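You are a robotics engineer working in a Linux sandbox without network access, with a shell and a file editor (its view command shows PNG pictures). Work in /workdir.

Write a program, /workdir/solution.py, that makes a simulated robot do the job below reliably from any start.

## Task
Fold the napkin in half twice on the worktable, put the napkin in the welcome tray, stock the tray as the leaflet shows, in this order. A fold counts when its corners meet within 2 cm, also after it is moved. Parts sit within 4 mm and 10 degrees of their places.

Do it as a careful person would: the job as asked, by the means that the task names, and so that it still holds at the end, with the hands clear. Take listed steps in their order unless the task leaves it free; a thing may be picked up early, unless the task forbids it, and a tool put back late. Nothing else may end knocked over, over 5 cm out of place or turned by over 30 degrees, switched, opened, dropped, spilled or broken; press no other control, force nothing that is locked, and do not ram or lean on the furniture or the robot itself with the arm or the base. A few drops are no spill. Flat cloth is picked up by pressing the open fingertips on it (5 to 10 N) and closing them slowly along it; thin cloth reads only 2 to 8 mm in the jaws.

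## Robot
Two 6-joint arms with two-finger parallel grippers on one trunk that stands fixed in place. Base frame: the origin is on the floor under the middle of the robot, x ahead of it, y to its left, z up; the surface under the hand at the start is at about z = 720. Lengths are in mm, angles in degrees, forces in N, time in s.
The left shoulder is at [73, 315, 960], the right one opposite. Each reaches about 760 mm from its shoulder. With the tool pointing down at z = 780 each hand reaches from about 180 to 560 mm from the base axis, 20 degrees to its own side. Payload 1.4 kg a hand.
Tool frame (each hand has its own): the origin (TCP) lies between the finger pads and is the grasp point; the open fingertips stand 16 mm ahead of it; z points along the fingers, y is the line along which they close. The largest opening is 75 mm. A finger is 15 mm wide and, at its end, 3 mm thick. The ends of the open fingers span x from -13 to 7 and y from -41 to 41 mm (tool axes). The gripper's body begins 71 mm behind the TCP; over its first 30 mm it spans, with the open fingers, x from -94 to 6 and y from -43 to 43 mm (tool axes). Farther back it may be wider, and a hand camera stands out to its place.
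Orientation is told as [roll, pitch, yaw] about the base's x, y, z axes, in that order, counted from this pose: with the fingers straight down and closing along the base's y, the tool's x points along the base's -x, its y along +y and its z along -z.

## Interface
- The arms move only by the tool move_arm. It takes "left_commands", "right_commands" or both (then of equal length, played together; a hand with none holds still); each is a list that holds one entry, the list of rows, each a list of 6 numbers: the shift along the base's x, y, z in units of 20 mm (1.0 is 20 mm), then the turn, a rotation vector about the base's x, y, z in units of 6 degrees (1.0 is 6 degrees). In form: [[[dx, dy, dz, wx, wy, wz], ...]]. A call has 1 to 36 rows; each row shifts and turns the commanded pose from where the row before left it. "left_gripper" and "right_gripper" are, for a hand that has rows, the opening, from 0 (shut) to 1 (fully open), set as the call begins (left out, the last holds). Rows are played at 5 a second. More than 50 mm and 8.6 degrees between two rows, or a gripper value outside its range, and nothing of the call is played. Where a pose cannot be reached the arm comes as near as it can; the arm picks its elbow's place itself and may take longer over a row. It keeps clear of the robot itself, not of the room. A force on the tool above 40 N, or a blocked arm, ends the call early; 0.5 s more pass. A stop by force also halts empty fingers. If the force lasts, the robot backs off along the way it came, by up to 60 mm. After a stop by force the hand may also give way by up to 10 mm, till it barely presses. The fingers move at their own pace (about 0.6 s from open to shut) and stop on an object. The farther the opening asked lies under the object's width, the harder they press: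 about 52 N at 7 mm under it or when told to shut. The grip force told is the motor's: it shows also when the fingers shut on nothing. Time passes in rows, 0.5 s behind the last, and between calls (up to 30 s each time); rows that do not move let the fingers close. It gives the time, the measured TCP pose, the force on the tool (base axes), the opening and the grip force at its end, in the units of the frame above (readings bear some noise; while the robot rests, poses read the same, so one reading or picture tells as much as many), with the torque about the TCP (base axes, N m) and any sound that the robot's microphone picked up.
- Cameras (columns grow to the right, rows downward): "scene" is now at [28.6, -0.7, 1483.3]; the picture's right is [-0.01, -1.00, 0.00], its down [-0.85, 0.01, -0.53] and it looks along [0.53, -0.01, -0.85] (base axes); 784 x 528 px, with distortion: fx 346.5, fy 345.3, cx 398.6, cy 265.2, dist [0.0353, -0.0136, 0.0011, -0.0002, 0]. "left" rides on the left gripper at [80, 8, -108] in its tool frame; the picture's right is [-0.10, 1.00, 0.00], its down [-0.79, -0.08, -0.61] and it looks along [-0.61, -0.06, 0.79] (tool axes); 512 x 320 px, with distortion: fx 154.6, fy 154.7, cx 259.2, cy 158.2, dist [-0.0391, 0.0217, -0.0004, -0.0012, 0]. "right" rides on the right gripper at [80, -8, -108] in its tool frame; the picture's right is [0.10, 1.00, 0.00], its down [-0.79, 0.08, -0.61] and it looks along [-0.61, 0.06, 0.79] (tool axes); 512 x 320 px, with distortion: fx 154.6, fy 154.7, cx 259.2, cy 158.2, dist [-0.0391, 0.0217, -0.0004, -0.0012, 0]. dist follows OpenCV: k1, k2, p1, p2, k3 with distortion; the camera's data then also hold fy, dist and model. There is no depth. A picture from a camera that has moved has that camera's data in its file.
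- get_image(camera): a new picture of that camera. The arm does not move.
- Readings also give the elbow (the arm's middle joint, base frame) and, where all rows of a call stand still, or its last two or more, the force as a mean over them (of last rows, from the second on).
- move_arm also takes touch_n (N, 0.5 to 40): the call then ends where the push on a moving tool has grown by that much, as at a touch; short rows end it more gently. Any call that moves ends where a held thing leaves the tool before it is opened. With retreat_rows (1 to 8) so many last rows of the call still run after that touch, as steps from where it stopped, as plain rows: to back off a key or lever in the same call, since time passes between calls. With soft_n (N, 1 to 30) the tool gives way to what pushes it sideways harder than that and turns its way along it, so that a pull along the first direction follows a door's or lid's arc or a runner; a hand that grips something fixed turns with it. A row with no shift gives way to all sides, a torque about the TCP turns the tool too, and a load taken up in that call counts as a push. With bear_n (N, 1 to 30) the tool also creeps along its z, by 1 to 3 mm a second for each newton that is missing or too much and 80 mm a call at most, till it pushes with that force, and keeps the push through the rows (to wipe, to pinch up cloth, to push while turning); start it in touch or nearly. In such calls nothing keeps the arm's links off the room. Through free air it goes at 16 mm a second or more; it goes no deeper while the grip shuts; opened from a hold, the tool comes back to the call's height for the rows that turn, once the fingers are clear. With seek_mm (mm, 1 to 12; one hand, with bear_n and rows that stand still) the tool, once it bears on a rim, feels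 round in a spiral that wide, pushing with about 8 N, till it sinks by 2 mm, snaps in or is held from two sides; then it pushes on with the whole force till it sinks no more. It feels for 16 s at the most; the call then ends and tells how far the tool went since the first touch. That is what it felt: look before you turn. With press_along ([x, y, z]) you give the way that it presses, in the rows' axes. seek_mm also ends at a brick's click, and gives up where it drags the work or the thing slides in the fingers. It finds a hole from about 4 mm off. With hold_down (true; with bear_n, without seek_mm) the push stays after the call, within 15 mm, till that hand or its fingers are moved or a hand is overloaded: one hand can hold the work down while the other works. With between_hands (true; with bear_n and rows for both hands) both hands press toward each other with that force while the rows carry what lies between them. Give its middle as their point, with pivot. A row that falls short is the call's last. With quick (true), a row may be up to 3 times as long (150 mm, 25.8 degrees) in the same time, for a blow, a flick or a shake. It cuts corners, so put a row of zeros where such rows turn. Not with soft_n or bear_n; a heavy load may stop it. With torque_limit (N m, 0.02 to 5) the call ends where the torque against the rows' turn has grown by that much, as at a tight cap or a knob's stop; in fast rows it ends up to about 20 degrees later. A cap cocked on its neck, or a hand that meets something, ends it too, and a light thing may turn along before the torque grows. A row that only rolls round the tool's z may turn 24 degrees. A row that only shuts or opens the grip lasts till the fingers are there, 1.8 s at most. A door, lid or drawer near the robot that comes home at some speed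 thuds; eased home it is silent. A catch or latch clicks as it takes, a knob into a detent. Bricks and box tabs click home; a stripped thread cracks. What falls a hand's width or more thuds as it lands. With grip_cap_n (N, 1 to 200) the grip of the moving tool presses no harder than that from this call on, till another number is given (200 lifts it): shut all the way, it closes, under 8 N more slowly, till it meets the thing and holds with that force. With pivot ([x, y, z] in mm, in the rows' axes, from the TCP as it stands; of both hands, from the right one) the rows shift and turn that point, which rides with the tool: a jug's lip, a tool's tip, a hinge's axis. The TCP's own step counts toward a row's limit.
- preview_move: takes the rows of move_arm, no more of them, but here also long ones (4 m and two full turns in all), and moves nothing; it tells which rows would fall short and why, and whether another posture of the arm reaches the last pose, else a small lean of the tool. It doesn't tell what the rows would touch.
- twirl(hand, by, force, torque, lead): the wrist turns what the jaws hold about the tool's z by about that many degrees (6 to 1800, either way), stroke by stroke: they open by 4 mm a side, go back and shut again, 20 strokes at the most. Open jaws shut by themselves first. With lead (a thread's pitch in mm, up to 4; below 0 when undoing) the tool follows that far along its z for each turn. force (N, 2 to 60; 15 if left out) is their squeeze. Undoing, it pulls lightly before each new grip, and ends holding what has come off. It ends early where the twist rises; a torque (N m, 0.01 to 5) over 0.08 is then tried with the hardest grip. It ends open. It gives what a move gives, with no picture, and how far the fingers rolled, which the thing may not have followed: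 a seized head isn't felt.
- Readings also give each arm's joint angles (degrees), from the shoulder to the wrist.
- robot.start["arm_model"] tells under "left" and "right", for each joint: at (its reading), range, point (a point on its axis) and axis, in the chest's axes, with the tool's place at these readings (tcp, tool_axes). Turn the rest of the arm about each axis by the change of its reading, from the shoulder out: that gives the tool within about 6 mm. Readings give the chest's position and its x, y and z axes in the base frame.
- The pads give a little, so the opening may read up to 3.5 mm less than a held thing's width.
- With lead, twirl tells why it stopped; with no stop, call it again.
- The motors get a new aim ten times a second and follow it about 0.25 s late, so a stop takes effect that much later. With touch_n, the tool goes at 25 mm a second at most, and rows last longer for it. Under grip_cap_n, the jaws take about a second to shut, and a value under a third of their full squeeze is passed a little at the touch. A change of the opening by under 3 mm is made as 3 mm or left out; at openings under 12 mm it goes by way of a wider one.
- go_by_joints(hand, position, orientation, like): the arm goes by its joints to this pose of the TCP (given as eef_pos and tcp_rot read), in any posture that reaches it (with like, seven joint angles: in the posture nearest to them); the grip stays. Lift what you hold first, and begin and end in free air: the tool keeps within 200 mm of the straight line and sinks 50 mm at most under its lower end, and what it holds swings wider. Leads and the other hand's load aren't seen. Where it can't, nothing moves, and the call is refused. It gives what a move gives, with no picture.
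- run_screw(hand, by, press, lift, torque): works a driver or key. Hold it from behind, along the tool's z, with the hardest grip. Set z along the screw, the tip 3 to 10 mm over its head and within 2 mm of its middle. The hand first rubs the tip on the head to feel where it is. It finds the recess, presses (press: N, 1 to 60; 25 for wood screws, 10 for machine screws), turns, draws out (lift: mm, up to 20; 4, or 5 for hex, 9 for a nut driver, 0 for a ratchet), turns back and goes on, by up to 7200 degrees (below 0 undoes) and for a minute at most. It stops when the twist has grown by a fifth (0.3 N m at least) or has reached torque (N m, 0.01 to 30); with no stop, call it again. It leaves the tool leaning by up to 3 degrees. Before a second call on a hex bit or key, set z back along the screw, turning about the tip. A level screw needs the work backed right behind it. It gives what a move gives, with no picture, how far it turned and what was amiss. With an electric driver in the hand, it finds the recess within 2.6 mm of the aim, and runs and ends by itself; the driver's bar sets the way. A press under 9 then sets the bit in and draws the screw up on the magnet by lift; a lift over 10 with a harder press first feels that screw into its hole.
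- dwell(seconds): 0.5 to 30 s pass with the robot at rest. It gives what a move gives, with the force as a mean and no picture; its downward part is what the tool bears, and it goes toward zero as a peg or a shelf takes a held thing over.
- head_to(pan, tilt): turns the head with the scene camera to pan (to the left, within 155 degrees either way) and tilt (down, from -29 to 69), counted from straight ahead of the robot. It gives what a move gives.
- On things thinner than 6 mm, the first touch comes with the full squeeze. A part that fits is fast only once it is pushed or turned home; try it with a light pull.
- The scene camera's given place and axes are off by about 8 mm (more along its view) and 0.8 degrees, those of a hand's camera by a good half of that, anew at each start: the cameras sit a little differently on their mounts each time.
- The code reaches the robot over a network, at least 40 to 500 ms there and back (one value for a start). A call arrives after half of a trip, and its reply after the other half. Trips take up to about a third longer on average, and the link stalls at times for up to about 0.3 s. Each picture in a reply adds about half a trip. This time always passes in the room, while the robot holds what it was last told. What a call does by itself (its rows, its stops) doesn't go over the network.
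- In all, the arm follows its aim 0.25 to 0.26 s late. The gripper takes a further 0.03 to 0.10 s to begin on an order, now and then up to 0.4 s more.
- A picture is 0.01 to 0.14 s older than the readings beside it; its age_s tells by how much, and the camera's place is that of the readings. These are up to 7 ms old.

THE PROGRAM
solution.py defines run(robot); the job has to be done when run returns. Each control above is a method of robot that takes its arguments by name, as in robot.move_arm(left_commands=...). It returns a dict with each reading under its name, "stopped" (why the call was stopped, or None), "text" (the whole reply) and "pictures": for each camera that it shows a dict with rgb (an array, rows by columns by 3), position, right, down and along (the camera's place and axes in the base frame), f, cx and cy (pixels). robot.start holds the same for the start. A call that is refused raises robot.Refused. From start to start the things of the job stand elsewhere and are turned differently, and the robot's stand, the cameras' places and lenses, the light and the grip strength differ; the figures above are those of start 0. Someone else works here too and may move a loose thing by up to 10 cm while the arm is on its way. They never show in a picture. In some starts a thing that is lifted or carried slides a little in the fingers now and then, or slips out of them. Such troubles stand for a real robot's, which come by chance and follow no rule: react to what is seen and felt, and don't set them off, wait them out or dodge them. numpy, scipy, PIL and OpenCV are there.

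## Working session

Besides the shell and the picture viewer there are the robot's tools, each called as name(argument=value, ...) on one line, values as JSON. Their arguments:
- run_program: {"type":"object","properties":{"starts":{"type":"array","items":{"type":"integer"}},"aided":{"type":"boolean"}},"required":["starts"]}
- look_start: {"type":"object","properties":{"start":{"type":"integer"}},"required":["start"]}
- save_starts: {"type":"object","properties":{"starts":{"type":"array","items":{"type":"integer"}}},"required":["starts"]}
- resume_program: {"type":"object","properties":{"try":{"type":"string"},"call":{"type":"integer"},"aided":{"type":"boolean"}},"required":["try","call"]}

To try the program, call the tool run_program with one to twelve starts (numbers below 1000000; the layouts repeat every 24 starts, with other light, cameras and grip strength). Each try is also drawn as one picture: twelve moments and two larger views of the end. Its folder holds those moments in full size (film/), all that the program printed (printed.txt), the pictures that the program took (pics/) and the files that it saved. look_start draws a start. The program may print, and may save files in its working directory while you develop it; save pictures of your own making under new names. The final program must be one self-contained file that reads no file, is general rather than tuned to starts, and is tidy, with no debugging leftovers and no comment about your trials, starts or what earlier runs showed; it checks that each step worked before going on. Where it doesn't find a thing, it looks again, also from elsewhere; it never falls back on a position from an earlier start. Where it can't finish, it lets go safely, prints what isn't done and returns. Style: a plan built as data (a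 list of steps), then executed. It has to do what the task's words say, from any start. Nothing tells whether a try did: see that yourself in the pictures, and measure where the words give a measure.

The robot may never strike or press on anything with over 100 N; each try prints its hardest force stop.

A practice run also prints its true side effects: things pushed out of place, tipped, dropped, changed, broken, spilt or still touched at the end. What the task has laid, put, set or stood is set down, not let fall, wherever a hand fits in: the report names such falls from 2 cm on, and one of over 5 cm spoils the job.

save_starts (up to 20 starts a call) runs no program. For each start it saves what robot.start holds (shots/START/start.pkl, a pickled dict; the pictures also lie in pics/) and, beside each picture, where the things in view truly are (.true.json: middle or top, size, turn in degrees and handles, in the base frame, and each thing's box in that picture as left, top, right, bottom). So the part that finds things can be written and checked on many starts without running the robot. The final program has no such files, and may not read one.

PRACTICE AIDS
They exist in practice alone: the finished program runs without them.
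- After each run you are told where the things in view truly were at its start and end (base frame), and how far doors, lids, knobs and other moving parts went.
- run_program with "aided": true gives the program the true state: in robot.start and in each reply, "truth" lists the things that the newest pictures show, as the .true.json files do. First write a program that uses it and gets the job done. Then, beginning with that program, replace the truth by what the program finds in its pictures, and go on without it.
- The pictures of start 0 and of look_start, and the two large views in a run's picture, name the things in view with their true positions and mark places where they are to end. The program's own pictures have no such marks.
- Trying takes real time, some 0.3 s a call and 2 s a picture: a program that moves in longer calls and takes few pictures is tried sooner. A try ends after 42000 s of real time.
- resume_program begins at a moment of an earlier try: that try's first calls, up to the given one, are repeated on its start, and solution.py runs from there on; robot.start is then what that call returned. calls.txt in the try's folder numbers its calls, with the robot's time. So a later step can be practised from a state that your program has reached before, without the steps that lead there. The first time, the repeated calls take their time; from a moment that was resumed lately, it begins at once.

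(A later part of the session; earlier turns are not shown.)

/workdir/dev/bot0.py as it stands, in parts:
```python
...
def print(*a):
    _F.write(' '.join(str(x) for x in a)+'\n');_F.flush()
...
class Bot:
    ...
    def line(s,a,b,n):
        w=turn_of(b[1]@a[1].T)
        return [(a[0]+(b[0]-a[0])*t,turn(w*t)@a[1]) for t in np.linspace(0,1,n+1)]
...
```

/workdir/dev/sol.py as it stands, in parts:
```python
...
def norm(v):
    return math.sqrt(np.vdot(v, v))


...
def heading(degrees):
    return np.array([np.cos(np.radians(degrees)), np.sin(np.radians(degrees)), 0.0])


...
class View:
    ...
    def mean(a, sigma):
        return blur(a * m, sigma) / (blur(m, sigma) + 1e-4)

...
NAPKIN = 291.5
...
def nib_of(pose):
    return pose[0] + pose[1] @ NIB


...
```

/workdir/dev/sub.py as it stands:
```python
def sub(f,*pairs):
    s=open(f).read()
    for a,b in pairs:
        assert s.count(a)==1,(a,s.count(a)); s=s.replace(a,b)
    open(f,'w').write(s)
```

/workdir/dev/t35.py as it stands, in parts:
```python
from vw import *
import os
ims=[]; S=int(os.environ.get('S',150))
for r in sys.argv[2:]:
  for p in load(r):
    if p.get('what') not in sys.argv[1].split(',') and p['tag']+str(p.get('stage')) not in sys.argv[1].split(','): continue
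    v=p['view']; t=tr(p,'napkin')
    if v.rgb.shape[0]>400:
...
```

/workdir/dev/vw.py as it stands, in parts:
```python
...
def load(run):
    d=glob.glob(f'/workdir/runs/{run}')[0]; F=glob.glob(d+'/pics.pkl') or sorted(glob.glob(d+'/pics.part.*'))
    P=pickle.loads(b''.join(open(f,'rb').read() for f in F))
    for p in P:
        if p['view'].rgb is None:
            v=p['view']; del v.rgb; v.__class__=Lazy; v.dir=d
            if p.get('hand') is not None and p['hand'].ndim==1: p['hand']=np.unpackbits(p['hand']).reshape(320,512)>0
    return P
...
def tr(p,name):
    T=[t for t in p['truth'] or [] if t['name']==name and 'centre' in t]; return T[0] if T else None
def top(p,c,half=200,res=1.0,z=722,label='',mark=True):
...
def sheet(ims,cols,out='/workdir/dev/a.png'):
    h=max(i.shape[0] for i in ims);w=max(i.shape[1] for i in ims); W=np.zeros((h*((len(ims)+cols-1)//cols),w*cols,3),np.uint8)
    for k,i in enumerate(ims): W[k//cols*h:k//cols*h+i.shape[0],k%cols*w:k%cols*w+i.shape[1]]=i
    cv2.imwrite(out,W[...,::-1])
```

```bash
cd /workdir/dev; cat > t160.py <<'EOF'
from vw import *
ims=[]
for a in sys.argv[1:]:
    r,k=a.split(':'); i,j=map(int,k.split('-'))
    S=[p for p in load('114_start'+r if len(r)<5 else r) if p.get('seen') and p.get('pinches')][i:j]
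    for p in S:
        c=p['cloth'].middle; pull=p['pinches'][0].slide is not None; H=190;R=1.5
        im=top(p,c,H,R,723,f"{r[-2:]} {p['n']} {p['cloth'].area/NAPKIN**2:.2f} z{tr(p,'napkin')['top_z']-720:.0f} {'pull' if pull else 'LAY'}")
        f=lambda k:(int((c[1]+H-k[1])/R),int((c[0]+H-k[0])/R))
        for q in p.get('pinches',[]):
            y=heading(q.yaw+90)*q.opening/2; cv2.line(im,f(q.point-y),f(q.point+y),(0,160,0),2)
        ims.append(im)
sheet(ims,6)
EOF
python t160.py 1029:0-36
```

```text
[ WARN:0@0.258] global loadsave.cpp:275 findDecoder imread_('/workdir/runs/114_start1029/pics/029_scene.png'): can't open/read file: check file path/integrity
Traceback (most recent call last):
  File "/workdir/dev/t160.py", line 8, in <module>
    im=top(p,c,H,R,723,f"{r[-2:]} {p['n']} {p['cloth'].area/NAPKIN**2:.2f} z{tr(p,'napkin')['top_z']-720:.0f} {'pull' if pull else 'LAY'}")
  File "/workdir/dev/vw.py", line 19, in top
    im=cv2.remap(v.rgb,uv[...,0].astype('f4'),uv[...,1].astype('f4'),cv2.INTER_CUBIC)
                 ^^^^^
  File "/workdir/dev/vw.py", line 13, in rgb
    def rgb(s): return np.ascontiguousarray(cv2.imread(s.dir+'/pics/'+s.file)[...,::-1])
                                            ~~~~~~~~~~~~~~~~~~~~~~~~~~~~~~~~~^^^^^^^^^^
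TypeError: 'NoneType' object is not subscriptable
```

View /workdir/dev/a.png

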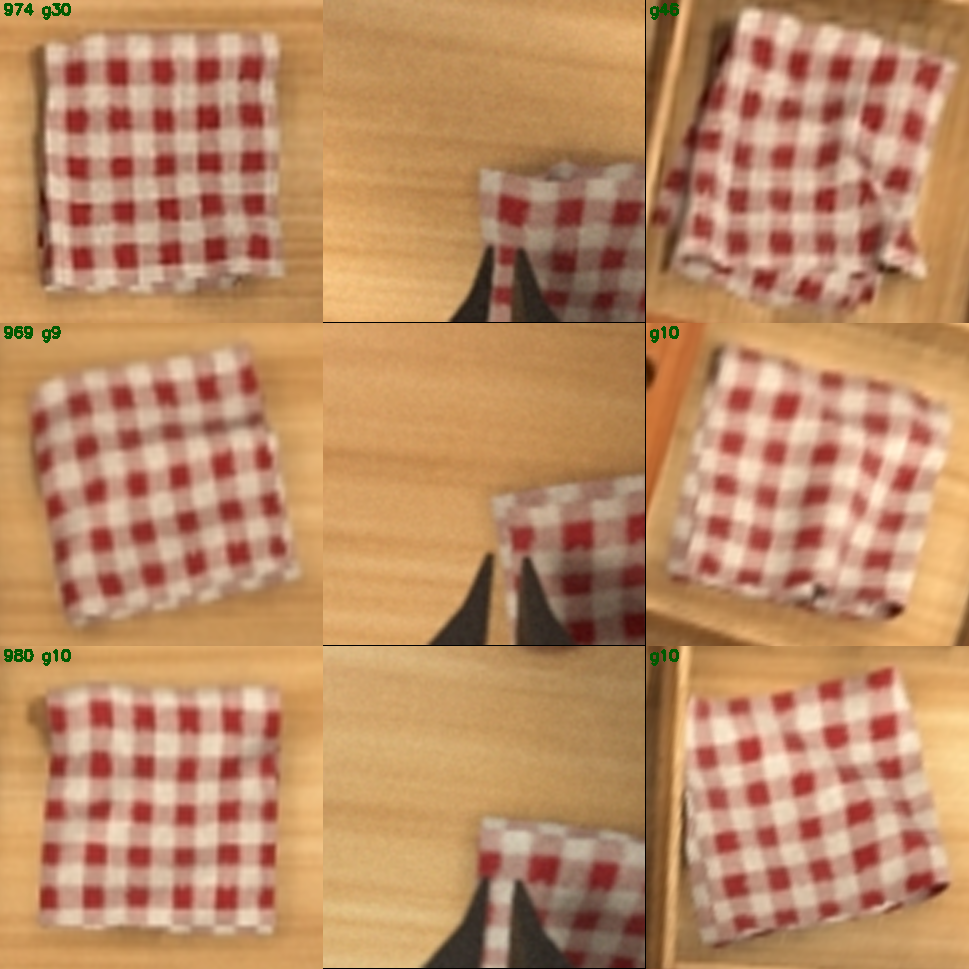

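```bash
cd /workdir/runs; for r in 114*; do echo -n "$r $(ls $r/pics | grep -c png) of $(grep -c get_image $r/calls.txt); "; done; echo; ls 114_start1029/pics | grep png | sed 's/.png//; s/_scene/s/; s/_left/l/; s/_right/r/' | sort -n | tr '\n' ' ' | cut -c1-1500; ls 114_start1029
```

```text
114_start1009 409 of 406; 114_start1011 362 of 359; 114_start1012 249 of 246; 114_start1013 171 of 168; 114_start1014 389 of 386; 114_start1016 399 of 396; 114_start1018 361 of 358; 114_start1021 205 of 202; 114_start1023 286 of 283; 114_start1025 438 of 435; 114_start1027 318 of 315; 114_start1029 406 of 403; 
000l 000r 000s 004s 005s 008l 009r 012l 013r 015l 016r 020r 036s 037s 041l 042r 070s 073l 074r 089s 092l 093r 107s 109l 110r 123s 124s 126l 127r 144s 146l 147r 161s 163l 164r 177s 178s 180l 181r 201s 203l 204r 217s 219l 220r 233s 234s 236l 237r 251s 253l 254r 266s 268l 269r 282s 284l 285r 298s 299s 301l 302r 320s 322l 323r 334s 336l 337r 349s 351l 352r 362s 363s 365l 366r 381s 383l 384r 396s 398l 399r 410s 411s 414l 415r 433s 436l 437r 447s 448s 450l 451r 468s 469s 471l 472r 489s 491l 492r 504s 506l 507r 517s 518s 520l 521r 535s 536s 538l 539r 557s 559l 560r 571s 573l 574r 586s 587s 589l 590r 606s 608l 609r 620s 622l 623r 635s 637l 638r 650s 651s 653l 654r 671s 673l 674r 683s 685l 686r 698s 699s 701l 702r 715s 716s 719l 720r 737s 739l 740r 752s 754l 755r 767s 769l 770r 782s 783s 785l 786r 801s 803l 804r 814s 816l 817r 828s 829s 831l 832r 849s 851l 852r 864s 866l 867r 879s 880s 882l 883r 898s 900l 901r 913s 915l 916r 928s 929s 932l 933r 945s 947l 948r 964s 966l 967r 977s 979l 980r 990s 991s 993l 994r 1007s 1009l 1010r 1022s 1024l 1025r 1037s 1038s 1041l 1042r 1059s 1061l 1062r 1074s 1076l 1077r 1089s 1090s 1091s 1094l 1095r 1100l 1102r 1106l 1107r 1114r 1125s 1127l 1128r 1137s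 1140l 1141r 1146l 1148r 1150l 1151r 1157r 1163r 1165s 1170s 1176s 1177s 1180l 1181r 1195s 1196s 1199l 1200r 1217s 1218s 1220l 1221r 1238s 1240l 1241r 1250s 1252l 1253r 1265s 1266s 1267s 1269l 1270r 1275l 1277r 1279l 1280r 1287l 1292l 1297l 1308s 1310l 1311r 1322s 1325l 1326r 1330l 1334r 1336l 1337r 1339s
calls.txt
film
film.png
fold_again_1093.pkl
fold_again_1278.pkl
fold_again_1413.pkl
log.txt
pics
pics.pkl
printed.txt
solution.py
```

```bash
cd /workdir/dev; cat > e202.py <<'EOF'
from sub import sub
sub('vw.py',("""    for p in P:
        if p['view'].rgb is None:""","""    import os
    calls=[int(l.split()[0]) for l in open(d+'/calls.txt') if 'get_image' in l]
    files=sorted((f for f in os.listdir(d+'/pics') if f.endswith('png') and not f.startswith('000')),key=lambda f:int(f.split('_')[0])); M=dict(zip(calls,files))
    for p in P:
        if p['view'].rgb is None:
            f=M[int(p['view'].file.split('_')[0])]; assert f.split('_')[1]==p['view'].file.split('_')[1]; p['view'].file=f"""))
EOF
python e202.py; python t160.py 1029:0-36
```

```text
(no output)
```

View /workdir/dev/a.png

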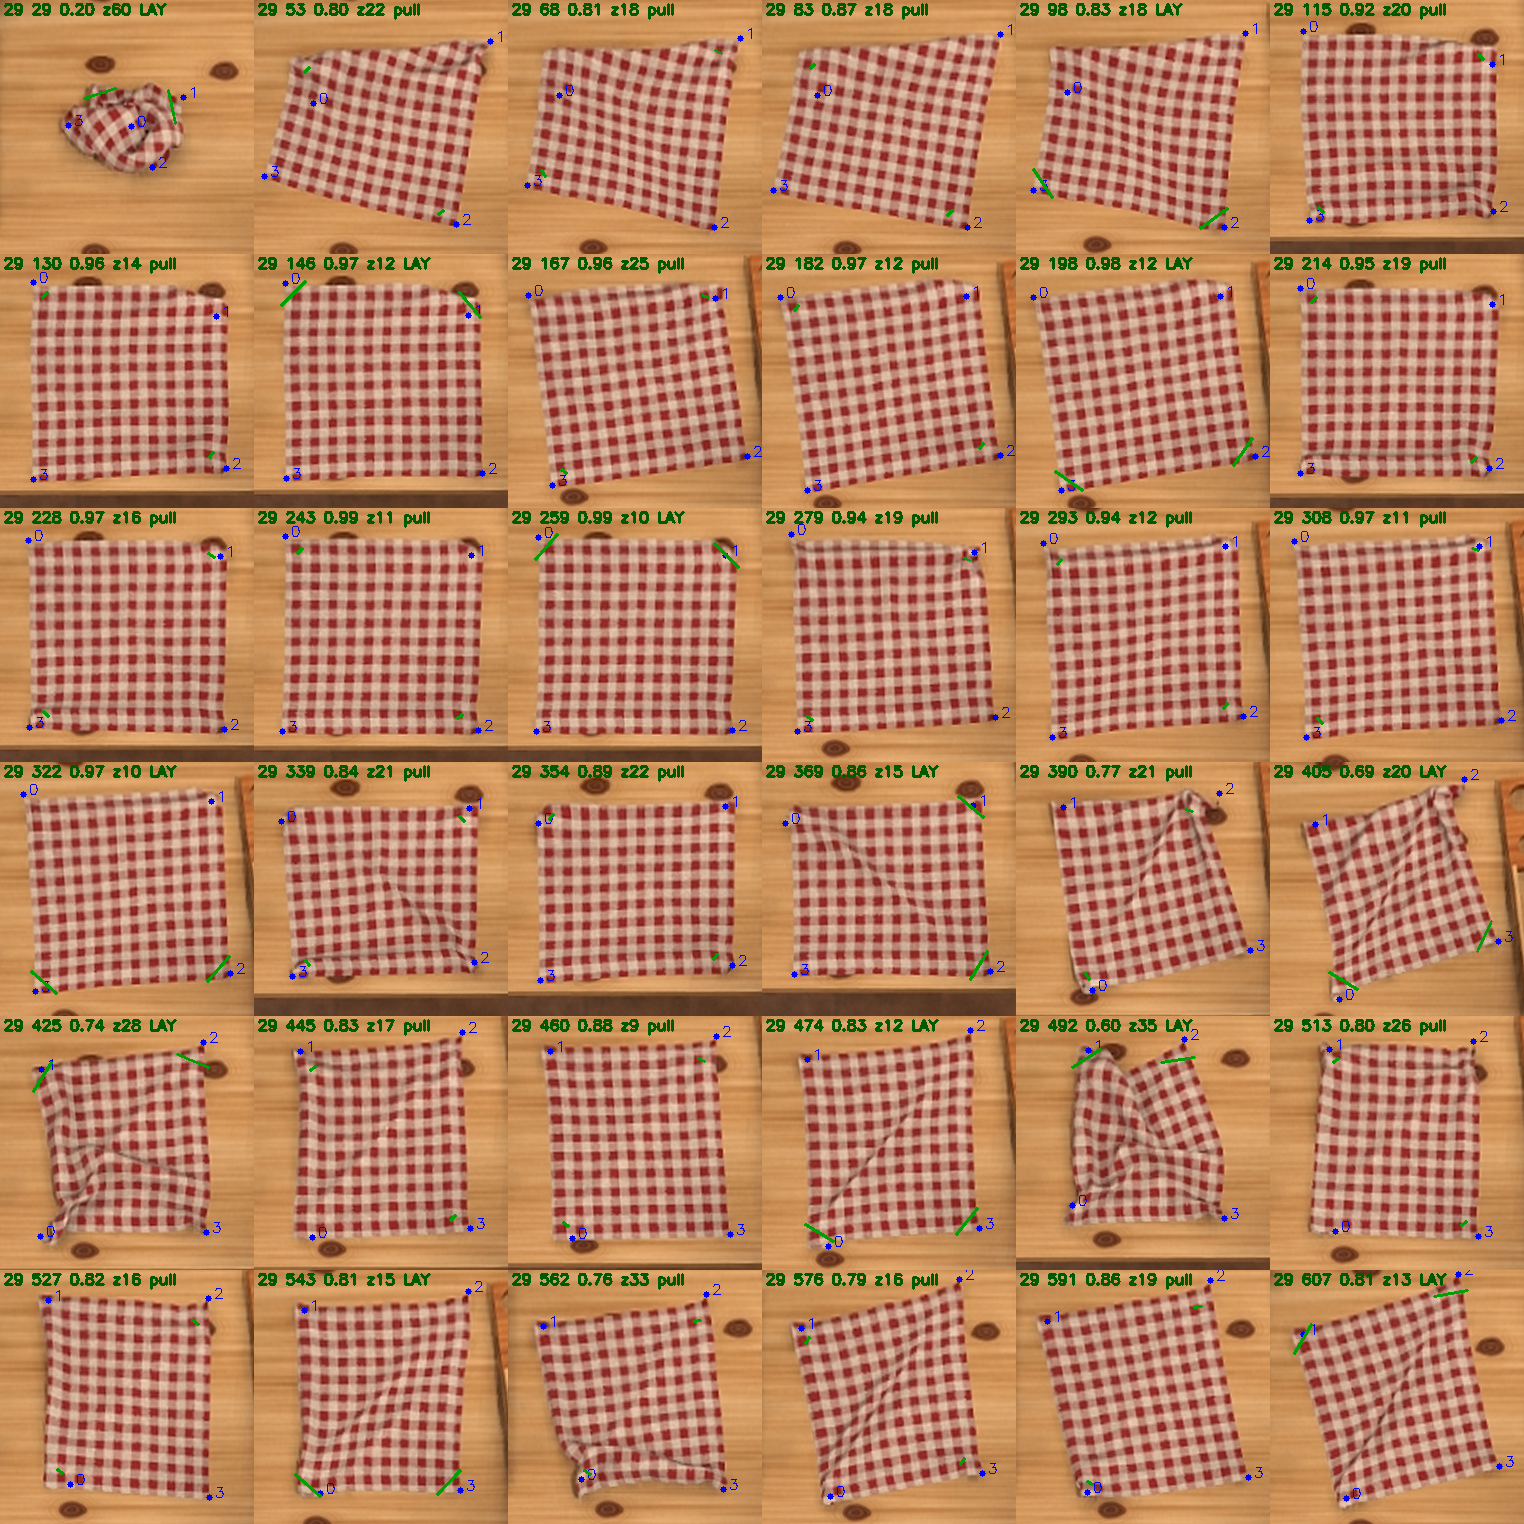

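```bash
cd /workdir/dev; cat > t161.py <<'EOF'
from vw import *
np.set_printoptions(linewidth=200,formatter={'int':lambda v:f'{v:3d}'})
for r in sys.argv[1:]:
    P=load(r)
    for i,p in enumerate(P):
        if p.get('what')=='fold_again':
            st=[[q for q in P[:i] if q['tag']=='stage' and q['stage']==s][-1] for s in('shut','hang')]
            b=[q for q in P[:i] if q.get('what')=='swivel'][-1]
            C=[np.array(tr(q,'napkin')['own_corners'],float) for q in [b]+st+[p]]
            pre=[q for q in P[:i] if q.get('what')=='spread'][-1]; c0=np.array(tr(pre,'napkin')['own_corners'],float)
            topl=c0[:,0]<c0[:,0].mean()   # the near half ends on top
            near=C[0][:,0]<C[0][:,0].mean()
            o=[np.flatnonzero((near==n)&(topl==t))[0] for n,t in((1,1),(1,0),(0,0),(0,1))]
            s=np.sign(C[0][:,1].mean()-tr(b,'napkin')['centre'][1]); I=lambda v:np.round(v).astype(int)
            g=max(norm(a-b) for a in C[3] for b in C[3])
            print(r[-2:],p['n'],'L' if s>0 else 'R',o[0],f'g{g:.0f}','pre',I(np.r_[(C[0][o[0]]-C[0][o[1]])[:2]*[1,s],(C[0][o[3]]-C[0][o[2]])[:2]*[1,s]]),'shut',I((C[1]-C[0])[o,0]),'hang',I(nib_of(st[1]['poses'][int(s<0)])[2]-C[2][o,2]),'x',I(C[3][o,0]-C[3][:,0].mean()),'y',I(s*(C[3][o,1]-C[3][:,1].mean())),st[1]['openings'][int(s<0)])
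EOF
python t161.py $(ls ../runs | grep ^114) | cut -c1-200
```

```text
09 461 R 3 g26 pre [ 4 -1  3 -4] shut [ 33  26 -32 -31] hang [123 139 123 119] x [ -2 -14  10   6] y [-5 -8  5  7] 3.2
09 935 R 1 g24 pre [12 16 13 10] shut [ 33  28 -29 -35] hang [118 135 123 123] x [  2 -12   2   6] y [ 3 -8 -3  8] 2.7
09 1183 L 3 g25 pre [ 10  -2   7 -14] shut [ 37  28 -26 -36] hang [106 131 129 112] x [  7 -11  -8  12] y [-2  0 -4  6] 2.5
09 1482 R 2 g16 pre [-5 -3 -5 -7] shut [ 23  22 -41 -50] hang [116 121 138 122] x [ 1  4 -9  5] y [ 4  3 -7  0] 2.7
11 555 R 1 g28 pre [-3 -1 -2 -2] shut [ 29  28 -33 -42] hang [113 113 136 121] x [  3   6 -13   4] y [  6   8 -12  -2] 3.4
11 1210 R 1 g56 pre [ 6 -2 -3 21] shut [ 36  38 -35 -49] hang [100 102 132 116] x [  9   5 -14  -1] y [ 13  16 -36   6] 3.6
12 201 R 3 g28 pre [ 8 12 13  1] shut [ 31  27 -29 -39] hang [126 139 123 119] x [ -3 -16   8  10] y [ 4 -6 -2  4] 2.8
12 654 R 2 g12 pre [0 9 1 2] shut [ 28  27 -38 -44] hang [126 124 123 116] x [-4  0 -2  5] y [ 3  0 -2 -1] 2.8
13 234 R 3 g9 pre [3 3 5 1] shut [ 47  45 -30 -35] hang [102 117 119 119] x [ 2 -2  0  1] y [ 2 -2 -3  2] 3.4
14 220 L 1 g24 pre [ 0  3 -6  3] shut [ 44  35 -26 -37] hang [107 122 139 115] x [  5   2 -13   7] y [  3   5 -11   2] 2.7
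14 916 L 1 g30 pre [ 7 10  8  7] shut [ 35  24 -29 -39] hang [118 137 116 115] x [ -2 -16   6  11] y [ 5 -7 -3  6] 2.7
16 204 R 3 g23 pre [2 5 5 2] shut [ 35  28 -30 -33] hang [116 130 122 119] x [  2 -12   2   8] y [ 1 -4  0  4] 3.0
16 457 R 2 g25 pre [-2  2 -4 -3] shut [ 43  31 -37 -39] hang [102 116 121 118] x [10 -4  0 -6] y [ 10  -8   8 -10] 3.0
16 737 R 0 g26 pre [ 1  0 -2 -2] shut [ 32  32 -30 -40] hang [105 111 133 116] x [  6   4 -13   3] y [ 1  1 -2  0] 2.8
16 1240 R 0 g21 pre [-4  2 -2 -4] shut [ 30  30 -35 -39] hang [110 111 132 120] x [  3   5 -12   3] y [ 7  2 -8 -1] 3.0
16 1428 R 3 g28 pre [ 9  9  6 -2] shut [ 25  24 -45 -48] hang [109 130 115 114] x [ -2 -14   8   8] y [-10  -7   6  10] 2.8
18 282 L 2 g32 pre [ 3  6  1 -1] shut [ 41  35 -39 -37] hang [101 121 117 117] x [11 -9 -3  0] y [16 -9 -4 -2] 2.6
21 167 L 2 g17 pre [-2  0 -7 12] shut [ 34  32 -47 -53] hang [111 120 120 115] x [-2 -2  1  3] y [ 8  2 -8 -2] 3.4
23 277 R 2 g13 pre [ 2  2 -3  0] shut [ 26  25 -45 -51] hang [116 117 120 115] x [-2 -2  2  2] y [-1 -2  3  1] 3.6
23 868 R 1 g31 pre [ 0  4 -1 18] shut [ 36  35 -30 -30] hang [117 119 107 110] x [-6 -8 11  2] y [  4   6 -18   8] 3.3
25 298 L 1 g29 pre [ 8 12  5  4] shut [ 39  32 -30 -34] hang [115 134 122 119] x [  2 -14   4   8] y [  3 -11   0   9] 2.7
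25 1543 L 1 g35 pre [28  2 11 15] shut [ 36  36 -32 -34] hang [ 93 113 120 120] x [19 -5 -8 -7] y [  3  10 -19   5] 3.5
27 222 L 2 g43 pre [ 7 11  4  3] shut [ 35  25 -29 -31] hang [113 148 117 116] x [  6 -24   8  10] y [ 12 -20   2   6] 3.2
27 889 L 1 g17 pre [-3 -2 -3  0] shut [ 34  34 -36 -36] hang [117 116 126 113] x [-2  0 -6  6] y [ 1  7 -9  1] 3.1
29 1132 R 1 g31 pre [  3   1   3 -13] shut [ 37  31 -31 -35] hang [ 92 126 121 118] x [  9 -16   3   5] y [  4 -14   8   2] 3.0
29 1306 L 3 g17 pre [3 1 3 3] shut [ 36  30 -29 -31] hang [110 125 117 116] x [  3 -11   3   4] y [ 3 -3 -1  2] 2.9
29 1449 L 2 g42 pre [10 -5 -4  0] shut [ 22  24 -25 -41] hang [ 97 112 146 118] x [ 13   3 -23   8] y [  2   8 -14   2] 2.5
```

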